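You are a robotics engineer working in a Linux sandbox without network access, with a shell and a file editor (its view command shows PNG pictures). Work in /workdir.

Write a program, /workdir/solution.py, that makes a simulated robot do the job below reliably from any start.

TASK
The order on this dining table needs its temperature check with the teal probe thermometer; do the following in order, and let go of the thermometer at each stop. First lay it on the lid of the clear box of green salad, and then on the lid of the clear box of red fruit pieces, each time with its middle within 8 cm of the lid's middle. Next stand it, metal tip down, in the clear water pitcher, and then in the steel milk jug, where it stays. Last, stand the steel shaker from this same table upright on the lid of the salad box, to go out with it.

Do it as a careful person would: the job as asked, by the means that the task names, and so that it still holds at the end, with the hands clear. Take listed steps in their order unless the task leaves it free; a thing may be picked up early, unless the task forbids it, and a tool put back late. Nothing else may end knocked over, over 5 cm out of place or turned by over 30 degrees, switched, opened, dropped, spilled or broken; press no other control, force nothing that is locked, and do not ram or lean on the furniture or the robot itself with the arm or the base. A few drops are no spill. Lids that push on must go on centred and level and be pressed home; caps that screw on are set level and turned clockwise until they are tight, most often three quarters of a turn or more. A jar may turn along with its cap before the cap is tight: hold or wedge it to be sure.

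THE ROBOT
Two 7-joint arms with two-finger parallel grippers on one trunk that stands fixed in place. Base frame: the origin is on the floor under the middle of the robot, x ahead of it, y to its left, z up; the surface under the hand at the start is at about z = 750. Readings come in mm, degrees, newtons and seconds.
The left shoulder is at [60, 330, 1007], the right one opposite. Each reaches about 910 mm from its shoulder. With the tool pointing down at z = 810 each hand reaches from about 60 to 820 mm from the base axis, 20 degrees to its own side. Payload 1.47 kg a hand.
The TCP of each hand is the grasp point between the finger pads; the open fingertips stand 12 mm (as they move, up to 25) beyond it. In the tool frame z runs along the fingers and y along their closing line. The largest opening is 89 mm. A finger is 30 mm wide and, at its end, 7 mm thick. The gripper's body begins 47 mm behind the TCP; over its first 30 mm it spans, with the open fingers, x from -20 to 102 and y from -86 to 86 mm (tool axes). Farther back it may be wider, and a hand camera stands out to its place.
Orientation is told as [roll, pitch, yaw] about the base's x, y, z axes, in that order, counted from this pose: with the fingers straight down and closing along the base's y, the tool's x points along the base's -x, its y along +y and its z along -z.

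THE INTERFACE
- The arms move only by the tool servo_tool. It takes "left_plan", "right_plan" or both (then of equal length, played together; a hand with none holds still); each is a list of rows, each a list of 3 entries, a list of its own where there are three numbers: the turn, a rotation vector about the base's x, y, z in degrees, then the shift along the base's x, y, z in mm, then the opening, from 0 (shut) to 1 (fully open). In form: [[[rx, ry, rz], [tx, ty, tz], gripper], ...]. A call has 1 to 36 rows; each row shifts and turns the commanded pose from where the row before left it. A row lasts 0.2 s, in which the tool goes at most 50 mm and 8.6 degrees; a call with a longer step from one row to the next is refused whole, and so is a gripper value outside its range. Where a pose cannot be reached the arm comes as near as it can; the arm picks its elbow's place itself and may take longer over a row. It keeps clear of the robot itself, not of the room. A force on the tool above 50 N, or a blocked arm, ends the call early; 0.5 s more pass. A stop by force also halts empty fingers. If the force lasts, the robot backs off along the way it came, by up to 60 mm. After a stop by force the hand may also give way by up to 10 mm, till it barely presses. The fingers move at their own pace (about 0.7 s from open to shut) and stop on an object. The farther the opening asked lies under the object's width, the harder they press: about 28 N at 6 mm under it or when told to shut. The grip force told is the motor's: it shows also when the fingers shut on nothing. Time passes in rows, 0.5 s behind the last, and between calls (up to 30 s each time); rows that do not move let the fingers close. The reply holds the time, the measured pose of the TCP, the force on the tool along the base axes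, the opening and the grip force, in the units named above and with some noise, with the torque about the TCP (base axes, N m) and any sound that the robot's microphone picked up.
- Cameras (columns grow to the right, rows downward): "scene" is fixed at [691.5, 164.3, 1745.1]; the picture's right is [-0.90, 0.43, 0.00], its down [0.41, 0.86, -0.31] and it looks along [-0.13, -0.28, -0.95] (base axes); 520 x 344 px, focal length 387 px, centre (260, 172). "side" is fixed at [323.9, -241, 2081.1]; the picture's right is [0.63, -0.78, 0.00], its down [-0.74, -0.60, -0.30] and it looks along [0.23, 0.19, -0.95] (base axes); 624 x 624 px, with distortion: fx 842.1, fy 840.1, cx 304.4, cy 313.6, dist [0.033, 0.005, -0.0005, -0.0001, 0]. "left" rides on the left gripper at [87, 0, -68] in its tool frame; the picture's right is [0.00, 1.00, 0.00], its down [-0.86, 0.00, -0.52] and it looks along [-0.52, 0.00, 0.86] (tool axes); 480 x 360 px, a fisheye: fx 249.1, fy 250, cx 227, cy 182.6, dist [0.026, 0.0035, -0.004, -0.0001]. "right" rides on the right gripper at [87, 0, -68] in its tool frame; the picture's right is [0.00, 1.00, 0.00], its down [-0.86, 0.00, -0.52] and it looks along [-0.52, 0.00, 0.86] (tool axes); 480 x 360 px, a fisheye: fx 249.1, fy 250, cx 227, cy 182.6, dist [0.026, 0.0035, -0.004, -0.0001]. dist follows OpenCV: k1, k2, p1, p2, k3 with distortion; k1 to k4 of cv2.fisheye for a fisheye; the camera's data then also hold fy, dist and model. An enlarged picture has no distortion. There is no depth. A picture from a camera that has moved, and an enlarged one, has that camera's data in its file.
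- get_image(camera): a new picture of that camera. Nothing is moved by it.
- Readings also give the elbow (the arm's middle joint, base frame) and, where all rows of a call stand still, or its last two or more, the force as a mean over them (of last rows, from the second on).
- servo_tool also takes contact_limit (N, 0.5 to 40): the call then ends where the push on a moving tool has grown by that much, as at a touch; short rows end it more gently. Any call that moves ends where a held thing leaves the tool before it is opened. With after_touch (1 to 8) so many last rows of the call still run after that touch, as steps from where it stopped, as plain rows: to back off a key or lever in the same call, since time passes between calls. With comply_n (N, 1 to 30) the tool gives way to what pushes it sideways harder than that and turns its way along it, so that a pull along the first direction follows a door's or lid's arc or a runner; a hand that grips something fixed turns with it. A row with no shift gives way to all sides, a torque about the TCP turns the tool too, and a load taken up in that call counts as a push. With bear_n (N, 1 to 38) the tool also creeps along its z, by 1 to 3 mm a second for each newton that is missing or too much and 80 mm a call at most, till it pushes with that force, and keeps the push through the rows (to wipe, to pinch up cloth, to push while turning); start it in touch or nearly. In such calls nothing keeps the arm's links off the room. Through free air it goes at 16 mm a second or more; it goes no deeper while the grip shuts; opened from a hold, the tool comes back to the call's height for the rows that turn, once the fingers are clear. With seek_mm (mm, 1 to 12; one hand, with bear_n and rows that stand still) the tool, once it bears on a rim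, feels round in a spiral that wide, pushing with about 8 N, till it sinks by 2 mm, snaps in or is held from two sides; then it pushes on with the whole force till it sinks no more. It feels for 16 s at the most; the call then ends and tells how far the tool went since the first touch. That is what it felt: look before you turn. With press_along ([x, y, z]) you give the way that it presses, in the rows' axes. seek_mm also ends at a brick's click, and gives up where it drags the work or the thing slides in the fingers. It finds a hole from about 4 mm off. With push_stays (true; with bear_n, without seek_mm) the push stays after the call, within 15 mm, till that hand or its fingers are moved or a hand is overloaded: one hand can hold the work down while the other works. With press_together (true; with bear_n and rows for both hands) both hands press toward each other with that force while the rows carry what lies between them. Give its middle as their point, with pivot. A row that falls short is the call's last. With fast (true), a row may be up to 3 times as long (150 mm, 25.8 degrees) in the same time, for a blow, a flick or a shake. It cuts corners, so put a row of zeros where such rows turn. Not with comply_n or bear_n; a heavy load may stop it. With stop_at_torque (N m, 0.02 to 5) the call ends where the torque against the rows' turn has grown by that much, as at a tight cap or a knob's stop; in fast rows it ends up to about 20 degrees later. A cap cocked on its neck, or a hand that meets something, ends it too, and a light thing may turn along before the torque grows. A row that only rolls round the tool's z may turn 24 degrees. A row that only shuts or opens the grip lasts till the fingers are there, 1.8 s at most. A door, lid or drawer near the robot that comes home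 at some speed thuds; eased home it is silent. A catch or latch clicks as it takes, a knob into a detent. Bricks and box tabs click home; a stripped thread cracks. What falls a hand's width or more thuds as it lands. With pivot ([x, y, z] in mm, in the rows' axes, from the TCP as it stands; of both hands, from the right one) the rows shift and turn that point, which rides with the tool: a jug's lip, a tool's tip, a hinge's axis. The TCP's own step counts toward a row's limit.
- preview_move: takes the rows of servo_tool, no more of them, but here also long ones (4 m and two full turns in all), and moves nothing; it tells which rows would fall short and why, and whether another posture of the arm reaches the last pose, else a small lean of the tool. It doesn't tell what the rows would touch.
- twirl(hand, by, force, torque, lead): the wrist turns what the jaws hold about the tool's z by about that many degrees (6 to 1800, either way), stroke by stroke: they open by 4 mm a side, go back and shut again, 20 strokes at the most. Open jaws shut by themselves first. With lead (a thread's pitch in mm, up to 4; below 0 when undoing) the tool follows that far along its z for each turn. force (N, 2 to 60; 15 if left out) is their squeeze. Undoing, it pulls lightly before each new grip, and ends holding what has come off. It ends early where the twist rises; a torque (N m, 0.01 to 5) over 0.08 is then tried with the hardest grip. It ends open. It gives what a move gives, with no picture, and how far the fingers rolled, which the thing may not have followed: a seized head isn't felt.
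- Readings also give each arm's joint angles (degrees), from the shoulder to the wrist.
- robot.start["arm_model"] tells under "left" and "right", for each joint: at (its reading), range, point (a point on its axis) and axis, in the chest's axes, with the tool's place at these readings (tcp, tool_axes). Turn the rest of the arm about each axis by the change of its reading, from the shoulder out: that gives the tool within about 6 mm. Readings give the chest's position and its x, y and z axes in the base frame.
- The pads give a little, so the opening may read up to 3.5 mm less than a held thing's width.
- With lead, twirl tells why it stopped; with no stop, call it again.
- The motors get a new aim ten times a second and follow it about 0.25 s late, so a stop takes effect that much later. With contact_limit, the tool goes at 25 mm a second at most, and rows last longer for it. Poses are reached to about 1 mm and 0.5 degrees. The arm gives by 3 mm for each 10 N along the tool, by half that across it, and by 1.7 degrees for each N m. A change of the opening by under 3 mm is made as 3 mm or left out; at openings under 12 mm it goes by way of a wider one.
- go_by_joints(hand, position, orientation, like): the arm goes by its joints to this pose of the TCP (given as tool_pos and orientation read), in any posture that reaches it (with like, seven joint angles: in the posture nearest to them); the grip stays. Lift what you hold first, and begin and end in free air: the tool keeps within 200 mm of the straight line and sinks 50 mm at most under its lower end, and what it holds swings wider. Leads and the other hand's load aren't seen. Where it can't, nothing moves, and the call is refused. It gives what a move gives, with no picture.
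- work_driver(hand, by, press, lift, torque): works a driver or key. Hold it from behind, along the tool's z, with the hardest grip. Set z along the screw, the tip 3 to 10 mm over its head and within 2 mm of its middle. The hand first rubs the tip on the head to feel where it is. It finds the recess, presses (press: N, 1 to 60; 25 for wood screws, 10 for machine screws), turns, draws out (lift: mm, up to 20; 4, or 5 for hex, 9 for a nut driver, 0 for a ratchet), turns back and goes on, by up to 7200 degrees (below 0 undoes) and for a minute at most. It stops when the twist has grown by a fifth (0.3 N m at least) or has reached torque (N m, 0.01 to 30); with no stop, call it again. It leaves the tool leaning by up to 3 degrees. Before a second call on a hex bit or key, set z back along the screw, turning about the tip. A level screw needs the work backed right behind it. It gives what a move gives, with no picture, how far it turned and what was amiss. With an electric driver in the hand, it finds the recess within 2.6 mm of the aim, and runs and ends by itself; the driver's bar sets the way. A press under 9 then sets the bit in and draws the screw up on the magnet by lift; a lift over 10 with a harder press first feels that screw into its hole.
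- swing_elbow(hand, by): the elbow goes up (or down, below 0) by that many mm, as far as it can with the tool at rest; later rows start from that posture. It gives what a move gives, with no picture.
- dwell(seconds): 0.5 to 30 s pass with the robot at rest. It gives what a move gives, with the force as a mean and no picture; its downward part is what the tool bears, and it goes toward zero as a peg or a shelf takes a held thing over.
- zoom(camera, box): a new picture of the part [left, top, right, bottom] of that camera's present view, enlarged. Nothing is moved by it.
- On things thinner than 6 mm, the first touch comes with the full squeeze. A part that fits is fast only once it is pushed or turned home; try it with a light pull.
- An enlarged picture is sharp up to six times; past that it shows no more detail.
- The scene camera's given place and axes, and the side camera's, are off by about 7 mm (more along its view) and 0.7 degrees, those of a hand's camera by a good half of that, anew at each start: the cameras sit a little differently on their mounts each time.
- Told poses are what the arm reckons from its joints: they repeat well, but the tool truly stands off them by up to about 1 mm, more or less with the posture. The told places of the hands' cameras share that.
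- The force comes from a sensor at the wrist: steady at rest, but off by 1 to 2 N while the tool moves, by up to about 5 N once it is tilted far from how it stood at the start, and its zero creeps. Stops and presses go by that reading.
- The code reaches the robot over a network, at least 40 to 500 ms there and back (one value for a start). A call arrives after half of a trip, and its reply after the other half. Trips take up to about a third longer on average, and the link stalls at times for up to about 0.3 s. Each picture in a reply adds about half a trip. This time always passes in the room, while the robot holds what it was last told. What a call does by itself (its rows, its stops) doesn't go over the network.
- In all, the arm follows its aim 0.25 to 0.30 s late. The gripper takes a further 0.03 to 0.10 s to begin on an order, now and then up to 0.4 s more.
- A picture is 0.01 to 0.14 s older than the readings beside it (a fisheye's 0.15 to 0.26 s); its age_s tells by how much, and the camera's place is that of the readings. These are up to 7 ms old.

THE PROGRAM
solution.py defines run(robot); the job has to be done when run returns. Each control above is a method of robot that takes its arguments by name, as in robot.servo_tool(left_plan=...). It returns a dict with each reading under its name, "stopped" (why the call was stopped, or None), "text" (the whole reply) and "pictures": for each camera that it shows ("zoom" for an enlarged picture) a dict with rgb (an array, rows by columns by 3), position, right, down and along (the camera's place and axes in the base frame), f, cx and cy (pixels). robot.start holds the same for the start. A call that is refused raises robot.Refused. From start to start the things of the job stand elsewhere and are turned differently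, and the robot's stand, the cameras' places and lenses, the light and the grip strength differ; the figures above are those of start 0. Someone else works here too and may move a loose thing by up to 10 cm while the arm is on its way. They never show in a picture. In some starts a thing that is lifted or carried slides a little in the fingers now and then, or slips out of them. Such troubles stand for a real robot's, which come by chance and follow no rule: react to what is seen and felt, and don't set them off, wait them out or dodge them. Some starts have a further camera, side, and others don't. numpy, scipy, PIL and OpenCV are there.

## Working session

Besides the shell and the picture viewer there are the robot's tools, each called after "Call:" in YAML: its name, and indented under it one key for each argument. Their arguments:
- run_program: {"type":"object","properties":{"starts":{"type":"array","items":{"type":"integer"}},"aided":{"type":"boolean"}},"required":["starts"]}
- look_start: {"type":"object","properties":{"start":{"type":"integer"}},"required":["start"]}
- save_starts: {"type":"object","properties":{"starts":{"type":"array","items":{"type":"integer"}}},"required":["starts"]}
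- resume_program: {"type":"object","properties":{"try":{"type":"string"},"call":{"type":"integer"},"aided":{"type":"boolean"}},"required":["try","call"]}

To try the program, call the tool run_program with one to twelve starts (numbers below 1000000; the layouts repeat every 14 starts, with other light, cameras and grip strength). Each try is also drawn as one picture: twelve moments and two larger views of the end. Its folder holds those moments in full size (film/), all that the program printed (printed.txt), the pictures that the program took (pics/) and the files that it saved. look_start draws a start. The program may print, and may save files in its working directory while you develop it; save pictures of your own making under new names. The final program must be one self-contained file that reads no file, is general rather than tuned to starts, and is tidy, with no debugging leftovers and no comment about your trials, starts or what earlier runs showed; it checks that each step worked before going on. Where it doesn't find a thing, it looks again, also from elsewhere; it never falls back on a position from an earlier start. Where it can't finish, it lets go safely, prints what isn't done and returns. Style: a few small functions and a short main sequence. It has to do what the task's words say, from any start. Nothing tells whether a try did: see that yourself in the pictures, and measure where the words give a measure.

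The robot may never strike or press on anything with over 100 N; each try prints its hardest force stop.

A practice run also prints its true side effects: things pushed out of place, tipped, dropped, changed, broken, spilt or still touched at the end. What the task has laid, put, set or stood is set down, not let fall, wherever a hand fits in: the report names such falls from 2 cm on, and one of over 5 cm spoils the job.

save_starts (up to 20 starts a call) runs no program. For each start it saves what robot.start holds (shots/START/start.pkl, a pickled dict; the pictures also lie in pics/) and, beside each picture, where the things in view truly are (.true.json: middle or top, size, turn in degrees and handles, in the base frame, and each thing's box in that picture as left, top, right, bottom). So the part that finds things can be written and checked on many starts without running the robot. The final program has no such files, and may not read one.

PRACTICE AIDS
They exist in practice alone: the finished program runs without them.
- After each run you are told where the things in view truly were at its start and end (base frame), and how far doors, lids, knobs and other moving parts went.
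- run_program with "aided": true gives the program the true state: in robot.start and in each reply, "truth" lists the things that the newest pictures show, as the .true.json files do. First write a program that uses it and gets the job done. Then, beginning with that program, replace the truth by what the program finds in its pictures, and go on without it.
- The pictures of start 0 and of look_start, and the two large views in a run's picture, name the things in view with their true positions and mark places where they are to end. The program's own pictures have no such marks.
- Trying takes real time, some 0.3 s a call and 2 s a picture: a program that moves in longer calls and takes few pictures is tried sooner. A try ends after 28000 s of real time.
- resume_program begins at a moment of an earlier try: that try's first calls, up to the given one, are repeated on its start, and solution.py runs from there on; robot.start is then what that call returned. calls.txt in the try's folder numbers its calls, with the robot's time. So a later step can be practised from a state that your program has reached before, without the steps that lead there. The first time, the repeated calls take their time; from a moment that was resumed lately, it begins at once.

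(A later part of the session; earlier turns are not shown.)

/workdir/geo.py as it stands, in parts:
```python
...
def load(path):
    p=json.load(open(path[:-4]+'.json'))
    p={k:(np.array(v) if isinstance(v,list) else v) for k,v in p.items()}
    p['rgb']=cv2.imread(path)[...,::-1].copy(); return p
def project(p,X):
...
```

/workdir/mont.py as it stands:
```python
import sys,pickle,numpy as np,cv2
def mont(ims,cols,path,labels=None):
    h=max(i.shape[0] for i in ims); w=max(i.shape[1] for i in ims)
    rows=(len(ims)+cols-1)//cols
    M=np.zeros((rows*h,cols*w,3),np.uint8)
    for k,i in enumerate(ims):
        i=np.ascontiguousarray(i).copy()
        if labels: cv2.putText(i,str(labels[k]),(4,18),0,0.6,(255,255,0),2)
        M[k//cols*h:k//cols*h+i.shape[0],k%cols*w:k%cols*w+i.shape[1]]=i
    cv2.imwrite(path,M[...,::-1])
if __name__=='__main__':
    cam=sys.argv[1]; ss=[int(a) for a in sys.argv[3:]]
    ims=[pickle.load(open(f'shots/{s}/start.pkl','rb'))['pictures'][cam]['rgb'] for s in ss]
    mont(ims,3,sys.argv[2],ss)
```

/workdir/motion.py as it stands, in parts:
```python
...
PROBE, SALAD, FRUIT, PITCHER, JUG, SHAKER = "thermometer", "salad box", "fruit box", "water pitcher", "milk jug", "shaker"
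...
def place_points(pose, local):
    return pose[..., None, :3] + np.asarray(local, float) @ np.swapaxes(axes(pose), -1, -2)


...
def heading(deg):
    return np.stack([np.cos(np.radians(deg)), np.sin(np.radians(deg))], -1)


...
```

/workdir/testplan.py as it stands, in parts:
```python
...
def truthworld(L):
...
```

View /workdir/v/a.png

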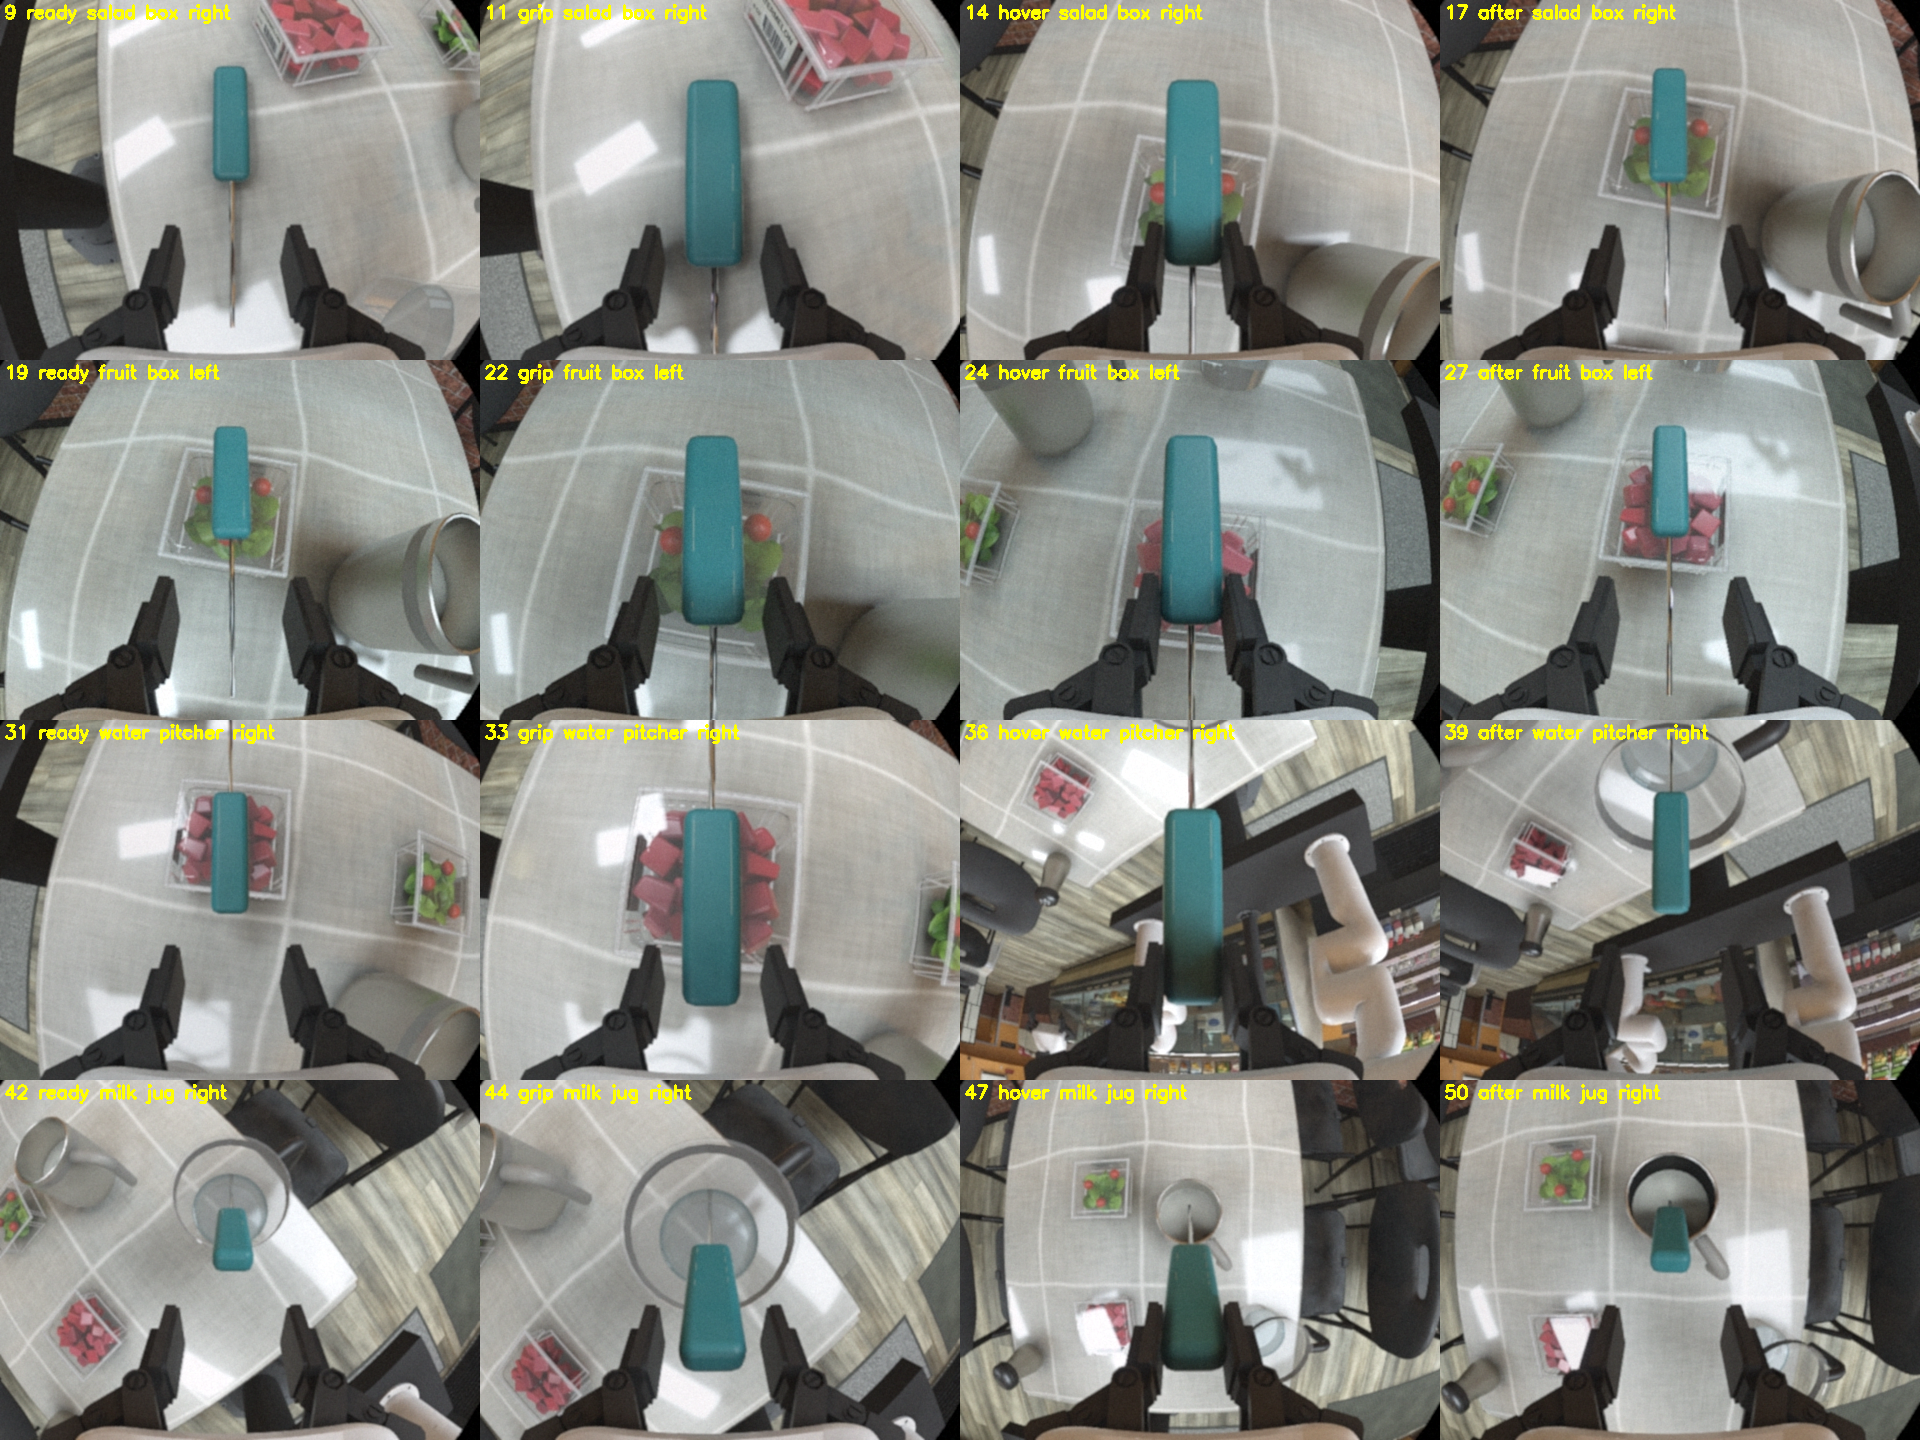

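View /workdir/v/b.png

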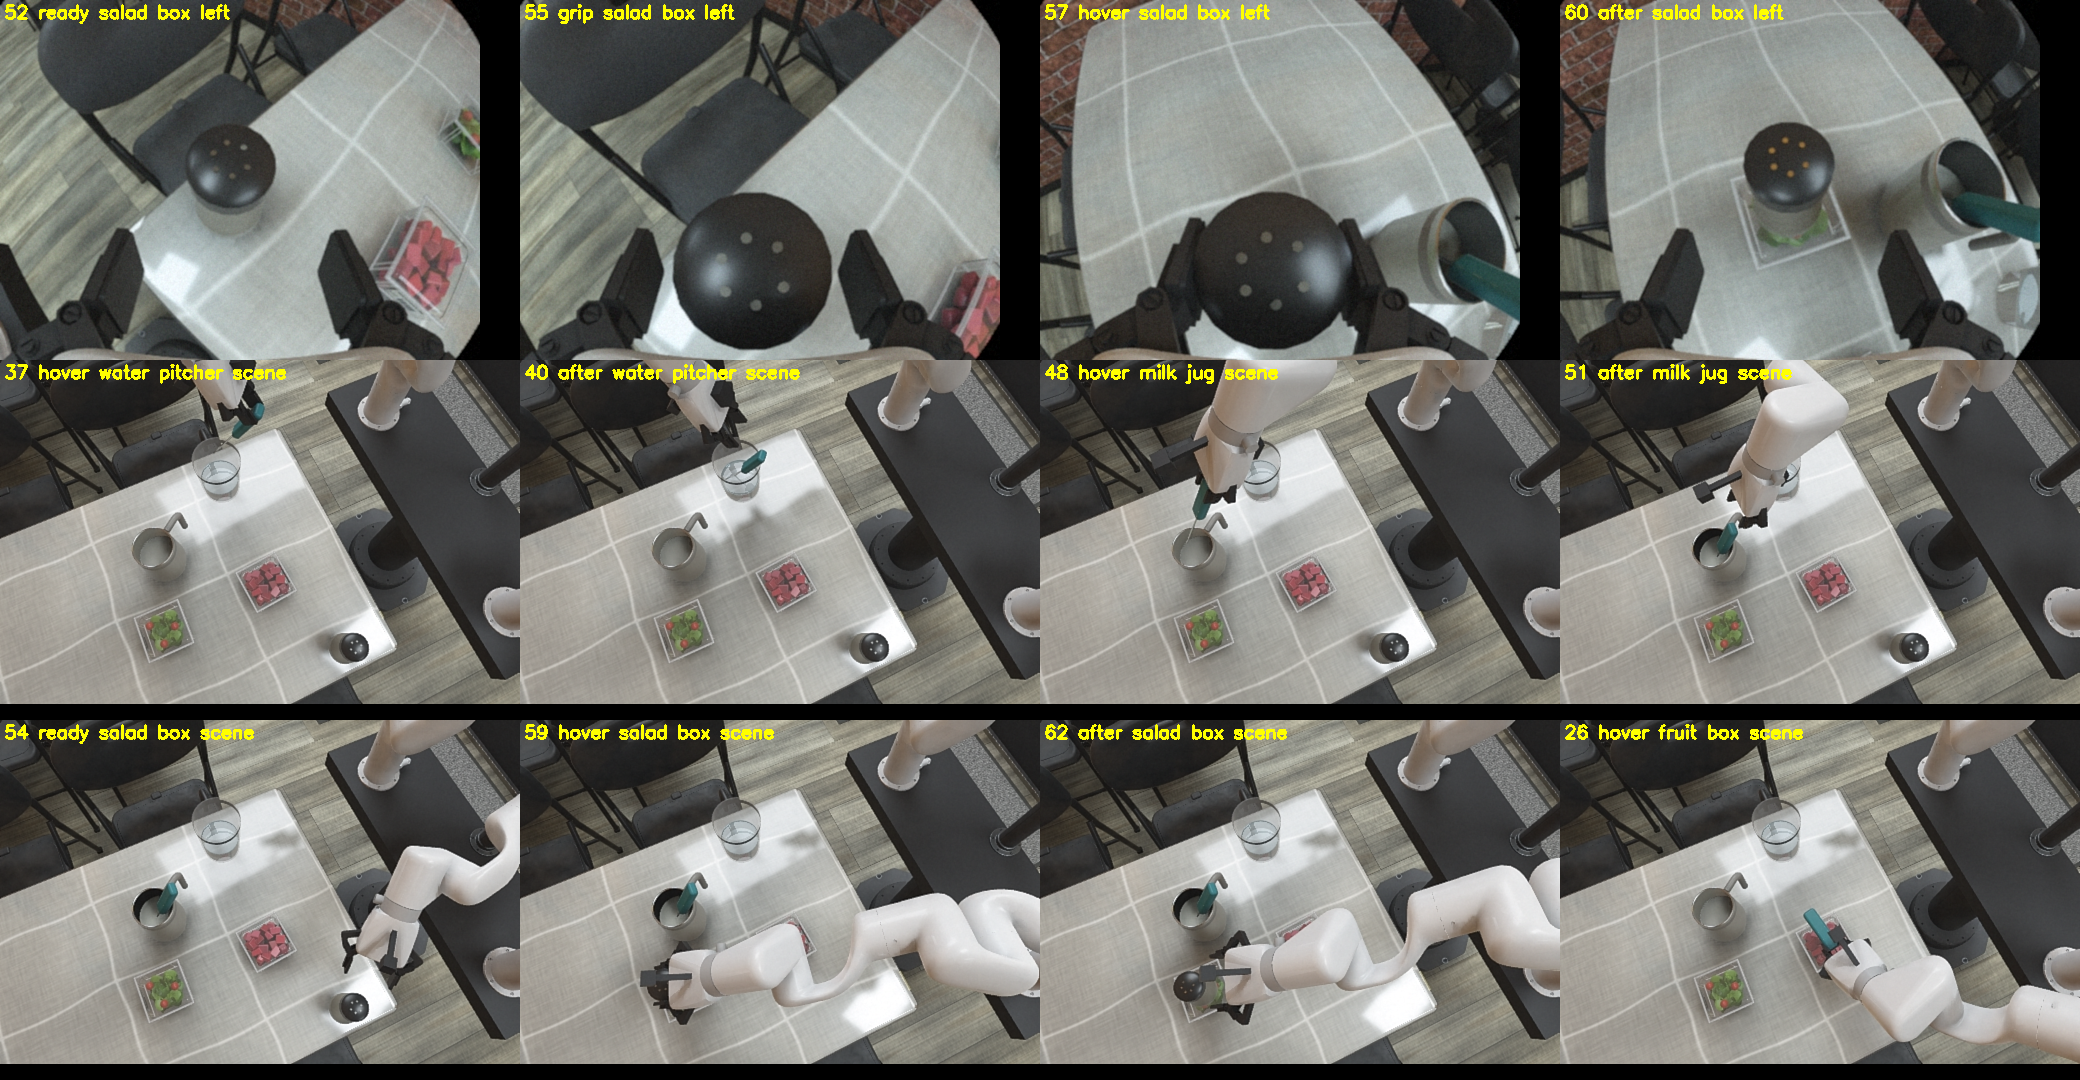

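```bash
cd /workdir; cat > t1.py <<'E'
import pickle,numpy as np,cv2
from geo import project
from mont import mont
ims=[]
C=np.array([87,0,-68.]);R=np.array([0,1.,0]);A=np.array([-0.52,0,0.86]);A/=np.linalg.norm(A);D=np.cross(A,R)
for s in (0,3,5):
    L=pickle.load(open(f'runs/008_start{s}/log.pkl','rb'))
    for cam in('left','right'):
        P=[e['pic'] for e in L[:7] if e['cam']==cam]
        m=np.max([p['rgb'] for p in P],0)
        p=dict(P[0]); print(s,cam,p['f'],p['cx'],p['cy'],p['dist'],L[0]['r'][cam+'_width'])
        p.update(position=C,right=R,down=D,along=A)
        m=cv2.resize((255*(m/255.)**0.6).astype(np.uint8),None,fx=2,fy=2,interpolation=cv2.INTER_CUBIC)
        for sg in(1,-1):
            for x in(15,-15):
                for y in (44.45,51.45):
                  for z in(12,-25):
                    u=project(p,[x,sg*y,z])*2+0.5
                    cv2.circle(m,tuple(u.round().astype(int)),2,(255,255,0),-1)
        ims.append(m[400:])
mont(ims,2,'v/a.png')
E
python3 t1.py; cat > t2.py <<'E'
import pickle
from mont import mont
mont([pickle.load(open(f'runs/008_start{s}/log.pkl','rb'))[7]['pic']['rgb'] for s in range(8)]+[pickle.load(open(f'runs/005_start{s}/log.pkl','rb'))[0]['pic']['rgb'] for s in range(8,12)],4,'v/b.png',list(range(12)))
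E
python3 t2.py
```

```text
0 left 249.1 227.0 182.6 [ 0.026   0.0035 -0.004  -0.0001] 88.9
0 right 249.1 227.0 182.6 [ 0.026   0.0035 -0.004  -0.0001] 88.9
3 left 249.1 227.0 182.6 [ 0.026   0.0035 -0.004  -0.0001] 88.8
3 right 249.1 227.0 182.6 [ 0.026   0.0035 -0.004  -0.0001] 88.8
5 left 249.1 227.0 182.6 [ 0.026   0.0035 -0.004  -0.0001] 88.8
5 right 249.1 227.0 182.6 [ 0.026   0.0035 -0.004  -0.0001] 88.8
```

View /workdir/v/a.png

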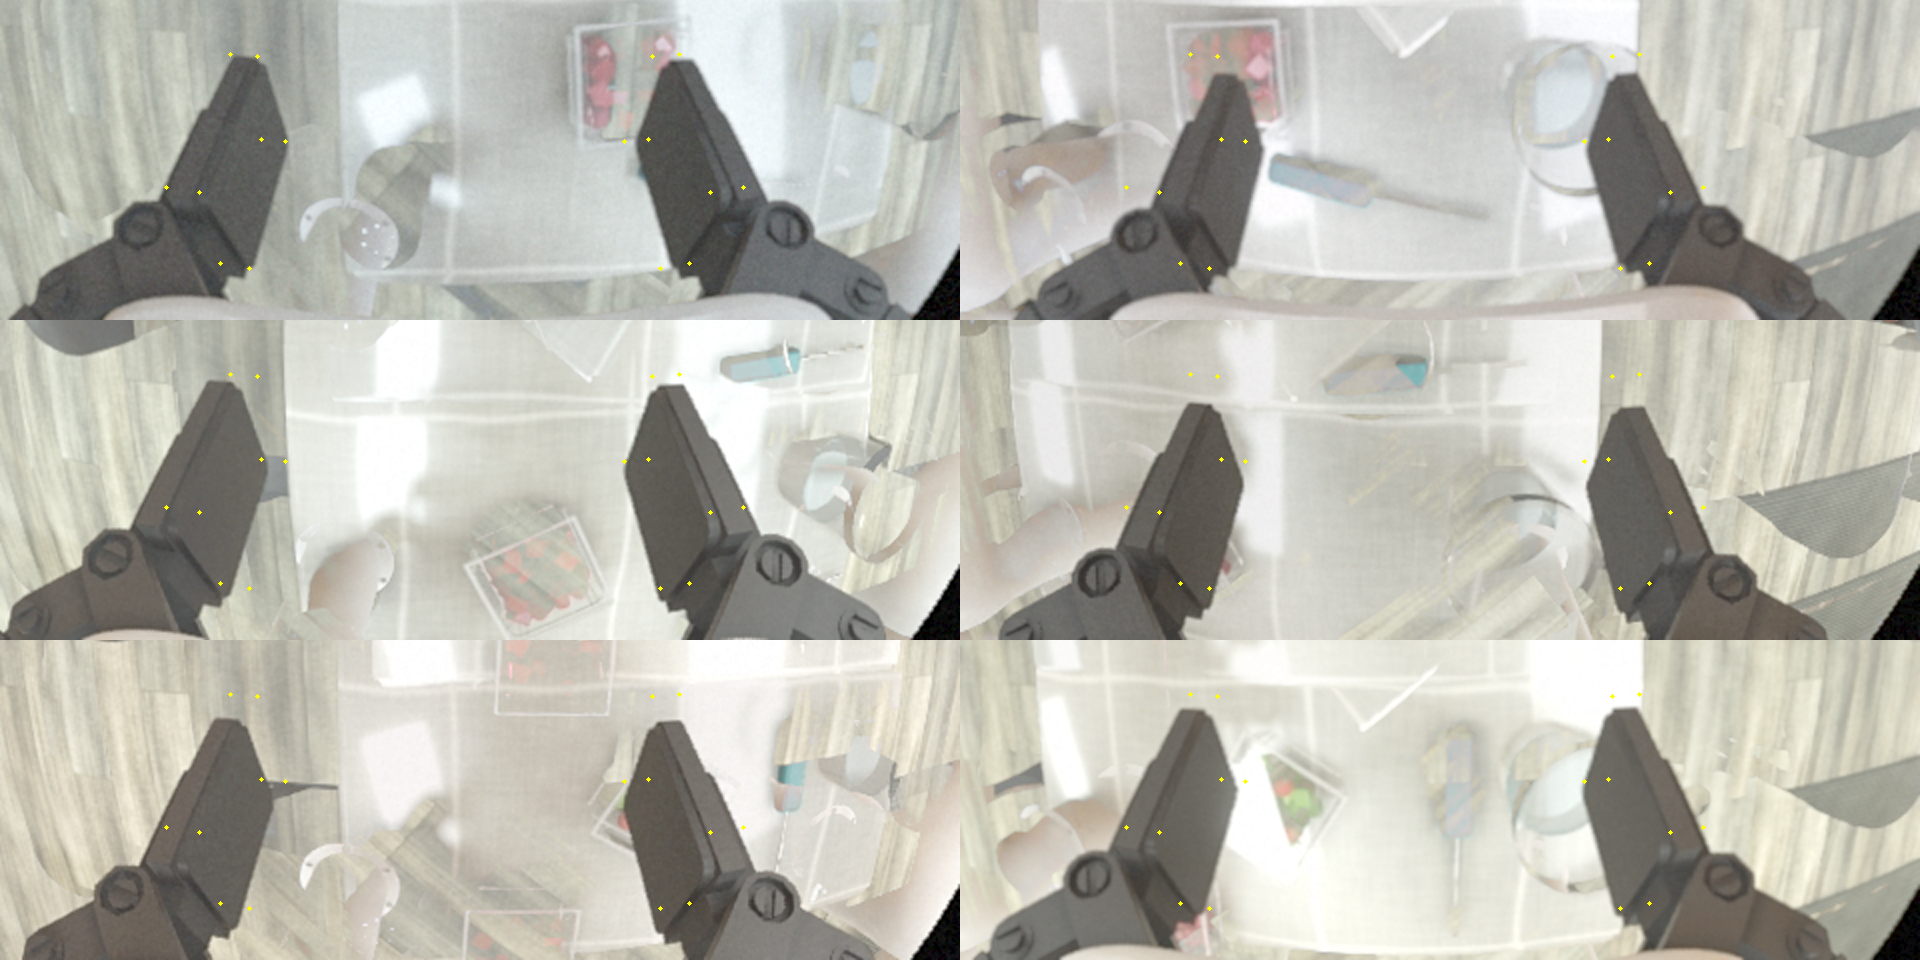

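View /workdir/v/b.png

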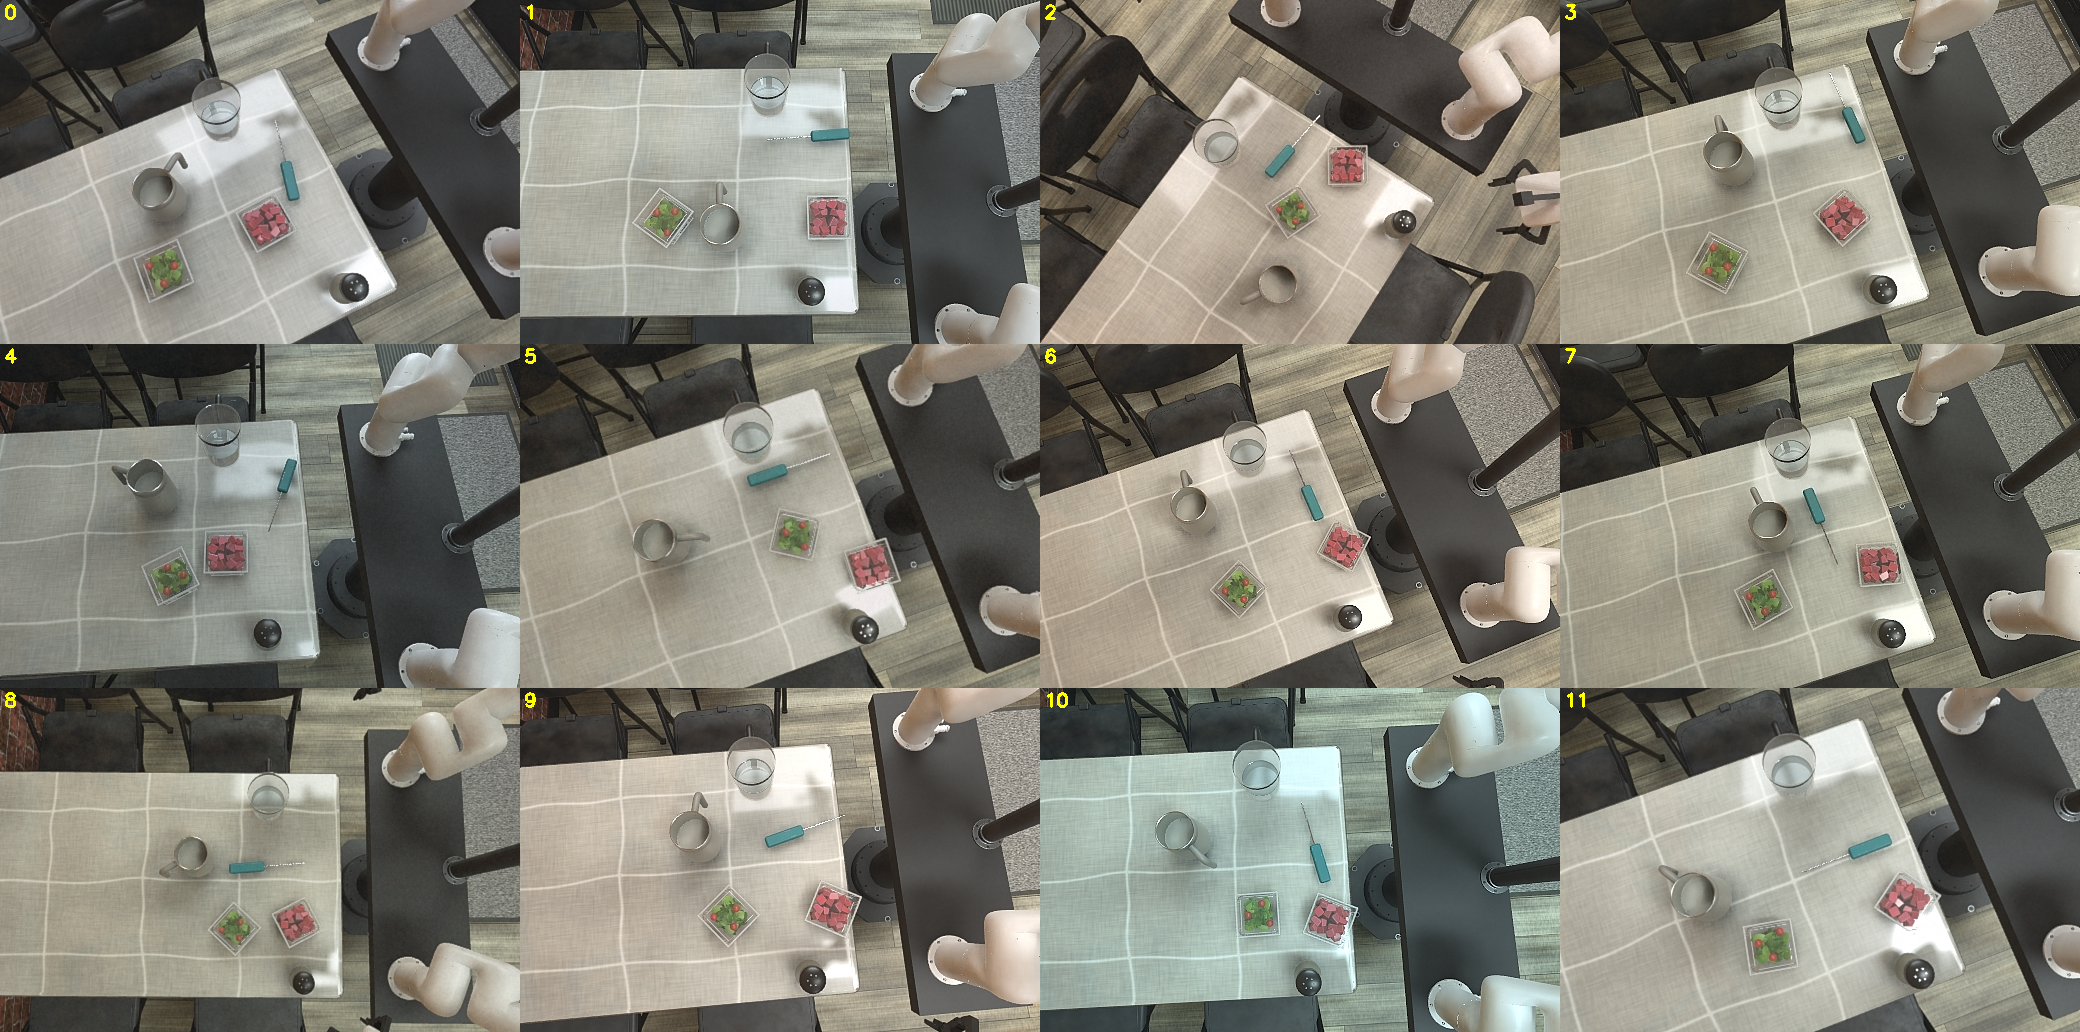

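```bash
cd /workdir; cat > vis0.py <<'E'
import numpy as np, cv2
from motion import *
def blur(a,s): return cv2.GaussianBlur(a,(0,0),s)
class View:
    def __init__(self, picture, shift=(0,0,0)):
        self.picture=picture
        self.frame=np.array([picture[k] for k in ("right","down","along")],float)
        self.eye=picture["position"]+np.asarray(shift,float)@self.frame
        rgb=picture["rgb"].astype(np.float32)
        soft=np.log(blur(rgb,0.7)+25)
        gx,gy=cv2.Sobel(soft,-1,1,0),cv2.Sobel(soft,-1,0,1)
        xx,yy,xy=[blur((a*b).sum(2),0.7) for a,b in ((gx,gx),(gy,gy),(gx,gy))]
        level=blur(xx+yy,2.0)+3*np.median(xx+yy)
        self.edges=np.dstack([yy-xx,-2*xy])/level[...,None]
    def project(self,points):
        x,y,z=np.moveaxis((points-self.eye)@self.frame.T,-1,0)
        p=self.picture; k=p.get("dist",[0]*4)
        if p.get("model")=="fisheye":
            r=np.hypot(x,y)+1e-6; t=np.arctan2(r,z); t2=t*t
            s=t*(1+t2*(k[0]+t2*(k[1]+t2*(k[2]+t2*k[3]))))/r
        else:
            r2=(x*x+y*y)/z**2
            s=(1+r2*(k[0]+r2*k[1]))/z
        return np.stack([p["cx"]+p["f"]*s*x,p["cy"]+p.get("fy",p["f"])*s*y],-1)
    def sample(self,layer,uv):
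        m=uv.reshape(-1,uv.shape[-2],2).astype(np.float32)
        out=np.concatenate([cv2.remap(layer,m[i:i+30000],None,cv2.INTER_LINEAR) for i in range(0,len(m),30000)])
        return out.reshape(uv.shape[:-1]+layer.shape[2:])
    def edge_score(self,points,tangents):
        uv=self.project(points); d=self.project(points+tangents)-uv
        e=self.sample(self.edges,uv); a,b=d[...,0],d[...,1]
        return (e[...,0]*(a*a-b*b)+e[...,1]*2*a*b)/(a*a+b*b+1e-9)
E
cat > t1.py <<'E'
import pickle
from vis0 import *
from mont import mont
ims=[]
for s,i in ((0,1),(0,4),(0,7),(5,0),(5,4),(5,7)):
    L=pickle.load(open(f'runs/008_start{s}/log.pkl','rb'))
    v=View(L[i]['pic']); e=v.edges
    h=(np.degrees(np.arctan2(e[...,1],e[...,0]))%360/2).astype(np.uint8); m=np.clip(np.hypot(e[...,0],e[...,1])*160,0,255).astype(np.uint8)
    ims.append(cv2.cvtColor(np.dstack([h,h*0+200,m]),cv2.COLOR_HSV2RGB))
    print({k:x for k,x in L[i]['pic'].items() if k in('f','fy','dist','model','cx','cy')})
mont(ims,3,'v/a.png')
for s in range(20):
    S=pickle.load(open(f'shots/{s}/start.pkl','rb'))
    print(s,[(c,round(p['f']),p.get('model'),p['rgb'].shape[:2]) for c,p in S['pictures'].items()],S['pictures']['scene'].get('dist'),S['pictures']['scene']['position'])
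E
python3 t1.py
```

```text
{'f': 249.1, 'cx': 227.0, 'cy': 182.6, 'fy': 250.0, 'dist': array([ 0.026 ,  0.0035, -0.004 , -0.0001]), 'model': 'fisheye'}
{'f': 249.1, 'cx': 227.0, 'cy': 182.6, 'fy': 250.0, 'dist': array([ 0.026 ,  0.0035, -0.004 , -0.0001]), 'model': 'fisheye'}
{'f': 387.1, 'cx': 260.0, 'cy': 172.0}
{'f': 249.1, 'cx': 227.0, 'cy': 182.6, 'fy': 250.0, 'dist': array([ 0.026 ,  0.0035, -0.004 , -0.0001]), 'model': 'fisheye'}
{'f': 249.1, 'cx': 227.0, 'cy': 182.6, 'fy': 250.0, 'dist': array([ 0.026 ,  0.0035, -0.004 , -0.0001]), 'model': 'fisheye'}
{'f': 383.3, 'cx': 260.0, 'cy': 172.0}
0 [('scene', 387, None, (344, 520)), ('right', 249, 'fisheye', (360, 480)), ('left', 249, 'fisheye', (360, 480)), ('side', 842, 'radial', (624, 624))] None [ 691.5  164.3 1745.1]
1 [('scene', 391, None, (344, 520)), ('right', 249, 'fisheye', (360, 480)), ('left', 249, 'fisheye', (360, 480)), ('side', 825, 'radial', (624, 624))] None [ 511.6  203.8 1798.5]
2 [('scene', 473, None, (344, 520)), ('right', 249, 'fisheye', (360, 480)), ('left', 249, 'fisheye', (360, 480)), ('side', 616, 'radial', (624, 624))] None [ 683.1  183.  2102.4]
3 [('scene', 398, None, (344, 520)), ('right', 249, 'fisheye', (360, 480)), ('left', 249, 'fisheye', (360, 480)), ('side', 741, 'radial', (624, 624))] None [ 532.   238.3 1805.3]
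4 [('scene', 371, None, (344, 520)), ('right', 249, 'fisheye', (360, 480)), ('left', 249, 'fisheye', (360, 480)), ('side', 842, 'radial', (624, 624))] None [ 455.4  270.2 1730.4]
5 [('scene', 383, None, (344, 520)), ('right', 249, 'fisheye', (360, 480)), ('left', 249, 'fisheye', (360, 480)), ('side', 608, 'radial', (624, 624))] None [ 578.    29.6 1767.6]
6 [('scene', 473, None, (344, 520)), ('right', 249, 'fisheye', (360, 480)), ('left', 249, 'fisheye', (360, 480)), ('side', 648, 'radial', (624, 624))] None [ 594.1  212.2 2094. ]
7 [('scene', 359, None, (344, 520)), ('right', 249, 'fisheye', (360, 480)), ('left', 249, 'fisheye', (360, 480)), ('side', 842, 'radial', (624, 624))] None [ 533.2  222.6 1733.8]
8 [('scene', 452, None, (344, 520)), ('right', 249, 'fisheye', (360, 480)), ('left', 249, 'fisheye', (360, 480)), ('side', 672, 'radial', (624, 624))] None [ 508.1  156.  2141.3]
9 [('scene', 364, None, (344, 520)), ('right', 249, 'fisheye', (360, 480)), ('left', 249, 'fisheye', (360, 480)), ('side', 842, 'radial', (624, 624))] None [ 510.3  202.  1745.1]
10 [('scene', 364, None, (344, 520)), ('right', 249, 'fisheye', (360, 480)), ('left', 249, 'fisheye', (360, 480)), ('side', 703, 'radial', (624, 624))] None [ 449.9   53.4 1773.9]
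11 [('scene', 419, None, (344, 520)), ('right', 249, 'fisheye', (360, 480)), ('left', 249, 'fisheye', (360, 480)), ('side', 820, 'radial', (624, 624))] None [ 584.1   61.5 1787.3]
12 [('scene', 473, None, (344, 520)), ('right', 249, 'fisheye', (360, 480)), ('left', 249, 'fisheye', (360, 480)), ('side', 842, 'radial', (624, 624))] None [ 628.6  130.7 2097.8]
13 [('scene', 473, None, (344, 520)), ('right', 249, 'fisheye', (360, 480)), ('left', 249, 'fisheye', (360, 480)), ('side', 842, 'radial', (624, 624))] None [ 888.6 -188.9 2066.6]
14 [('scene', 473, None, (344, 520)), ('right', 249, 'fisheye', (360, 480)), ('left', 249, 'fisheye', (360, 480)), ('side', 589, 'radial', (624, 624))] None [ 646.4  125.1 2114.6]
15 [('scene', 473, None, (344, 520)), ('right', 249, 'fisheye', (360, 480)), ('left', 249, 'fisheye', (360, 480)), ('side', 658, 'radial', (624, 624))] None [ 449.2  161.6 2164.8]
16 [('scene', 473, None, (344, 520)), ('right', 249, 'fisheye', (360, 480)), ('left', 249, 'fisheye', (360, 480)), ('side', 706, 'radial', (624, 624))] None [ 651.8  174.2 2107.6]
17 [('scene', 374, None, (344, 520)), ('right', 249, 'fisheye', (360, 480)), ('left', 249, 'fisheye', (360, 480)), ('side', 540, 'radial', (624, 624))] None [ 529.6  136.3 1829. ]
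18 [('scene', 370, None, (344, 520)), ('right', 249, 'fisheye', (360, 480)), ('left', 249, 'fisheye', (360, 480)), ('side', 842, 'radial', (624, 624))] None [ 478.6  211.7 1750.2]
19 [('scene', 347, None, (344, 520)), ('right', 249, 'fisheye', (360, 480)), ('left', 249, 'fisheye', (360, 480)), ('side', 633, 'radial', (624, 624))] None [ 489.3   71.9 1759.2]
```

View /workdir/v/a.png

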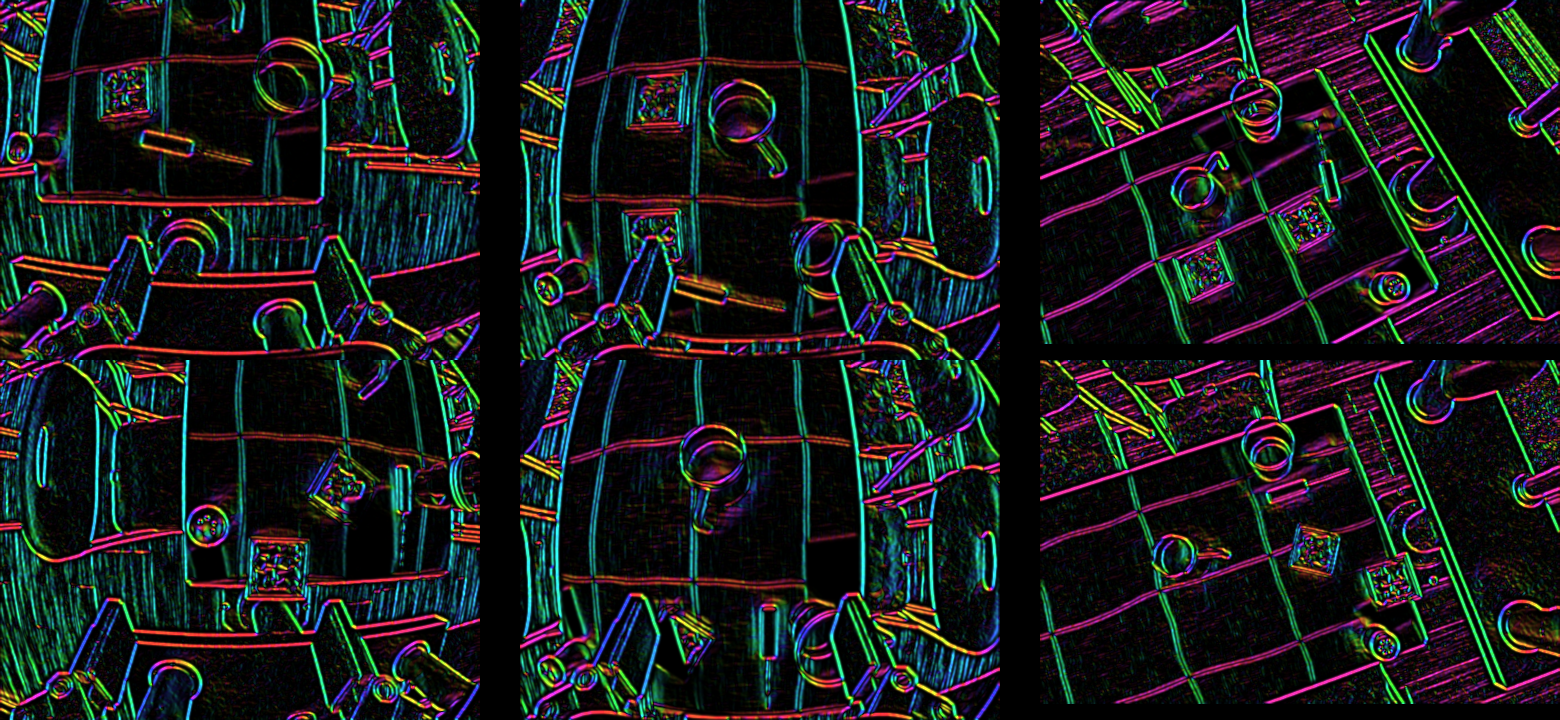

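```bash
cd /workdir; cat >> vis0.py <<'E'
SPOKES=heading(np.arange(0,360,15.0))
def teal_blobs(rgb):
    r,g,b=np.moveaxis(cv2.resize(blur(rgb.astype(np.float32),0.6),None,fx=2,fy=2,interpolation=cv2.INTER_LINEAR),-1,0)
    tint=np.minimum(g,b)-r
    core=(tint>0.33*np.maximum(g,b)+4).astype(np.uint8)
    core=cv2.morphologyEx(core,cv2.MORPH_OPEN,np.ones((3,3)))
    k=np.ones((9,9))
    mask=core|(cv2.dilate(core,np.ones((5,5)))&(tint>0.5*(cv2.dilate(tint,k)+np.maximum(cv2.erode(tint,k),0))))
    cs=cv2.findContours(mask,cv2.RETR_EXTERNAL,cv2.CHAIN_APPROX_NONE)[0]
    return mask,[(c[:,0]-0.5)/2 for c in cs if cv2.contourArea(c)>100]
def handle_points(L=55,W=16,H=10,c=3):
    ring=lambda z,i:[(sx*(H-a-i),sy*(W-b-i),z) for sx in(1,-1) for sy in (1,-1) for a,b in((c,0),(0,c))]
    return np.array(sum([ring(z,0) for z in np.linspace(c-L,L-c,5)],[])+ring(L,c)+ring(-L,c),float)
E
cat > data.py <<'E'
import pickle,numpy as np
from motion import *
from testplan import truthworld
def logs(run,s):
    L=pickle.load(open(f'runs/{run}_start{s}/log.pkl','rb'))
    W={}
    first=truthworld(L[:9])
    W=dict(first)
    for e in L:
        w=truthworld([e]); W=dict(W); W.update(w); e['world']=W; e['seen']=set(w)
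    return L
E
cat > t1.py <<'E'
from vis0 import *
from data import *
from mont import mont
ims=[]
for s,i in ((0,9),(0,11),(0,14),(0,36),(0,39),(0,44),(0,47),(0,40),(3,9),(3,22),(5,24),(5,36),(6,47),(7,50),(2,51),(4,4)):
    L=logs('008',s); e=L[i]
    m,bl=teal_blobs(e['pic']['rgb'])
    im=cv2.resize(e['pic']['rgb'],None,fx=2,fy=2,interpolation=cv2.INTER_CUBIC)
    for b in bl:
        for p in b: im[int(p[1]*2+.5),int(p[0]*2+.5)]=(255,0,0)
    v=View(e['pic']); uv=v.project(place_points(e['world'][PROBE],handle_points()))
    for p in uv: cv2.circle(im,tuple((p*2+.5).round().astype(int)),1,(255,255,0),-1)
    c=np.clip(uv.mean(0)*2,[200,220],[760,468]).astype(int)
    ims.append(im[c[1]-220:c[1]+220,c[0]-200:c[0]+200])
mont(ims,4,'v/a.png')
E
python3 t1.py
```

```text
(no output)
```

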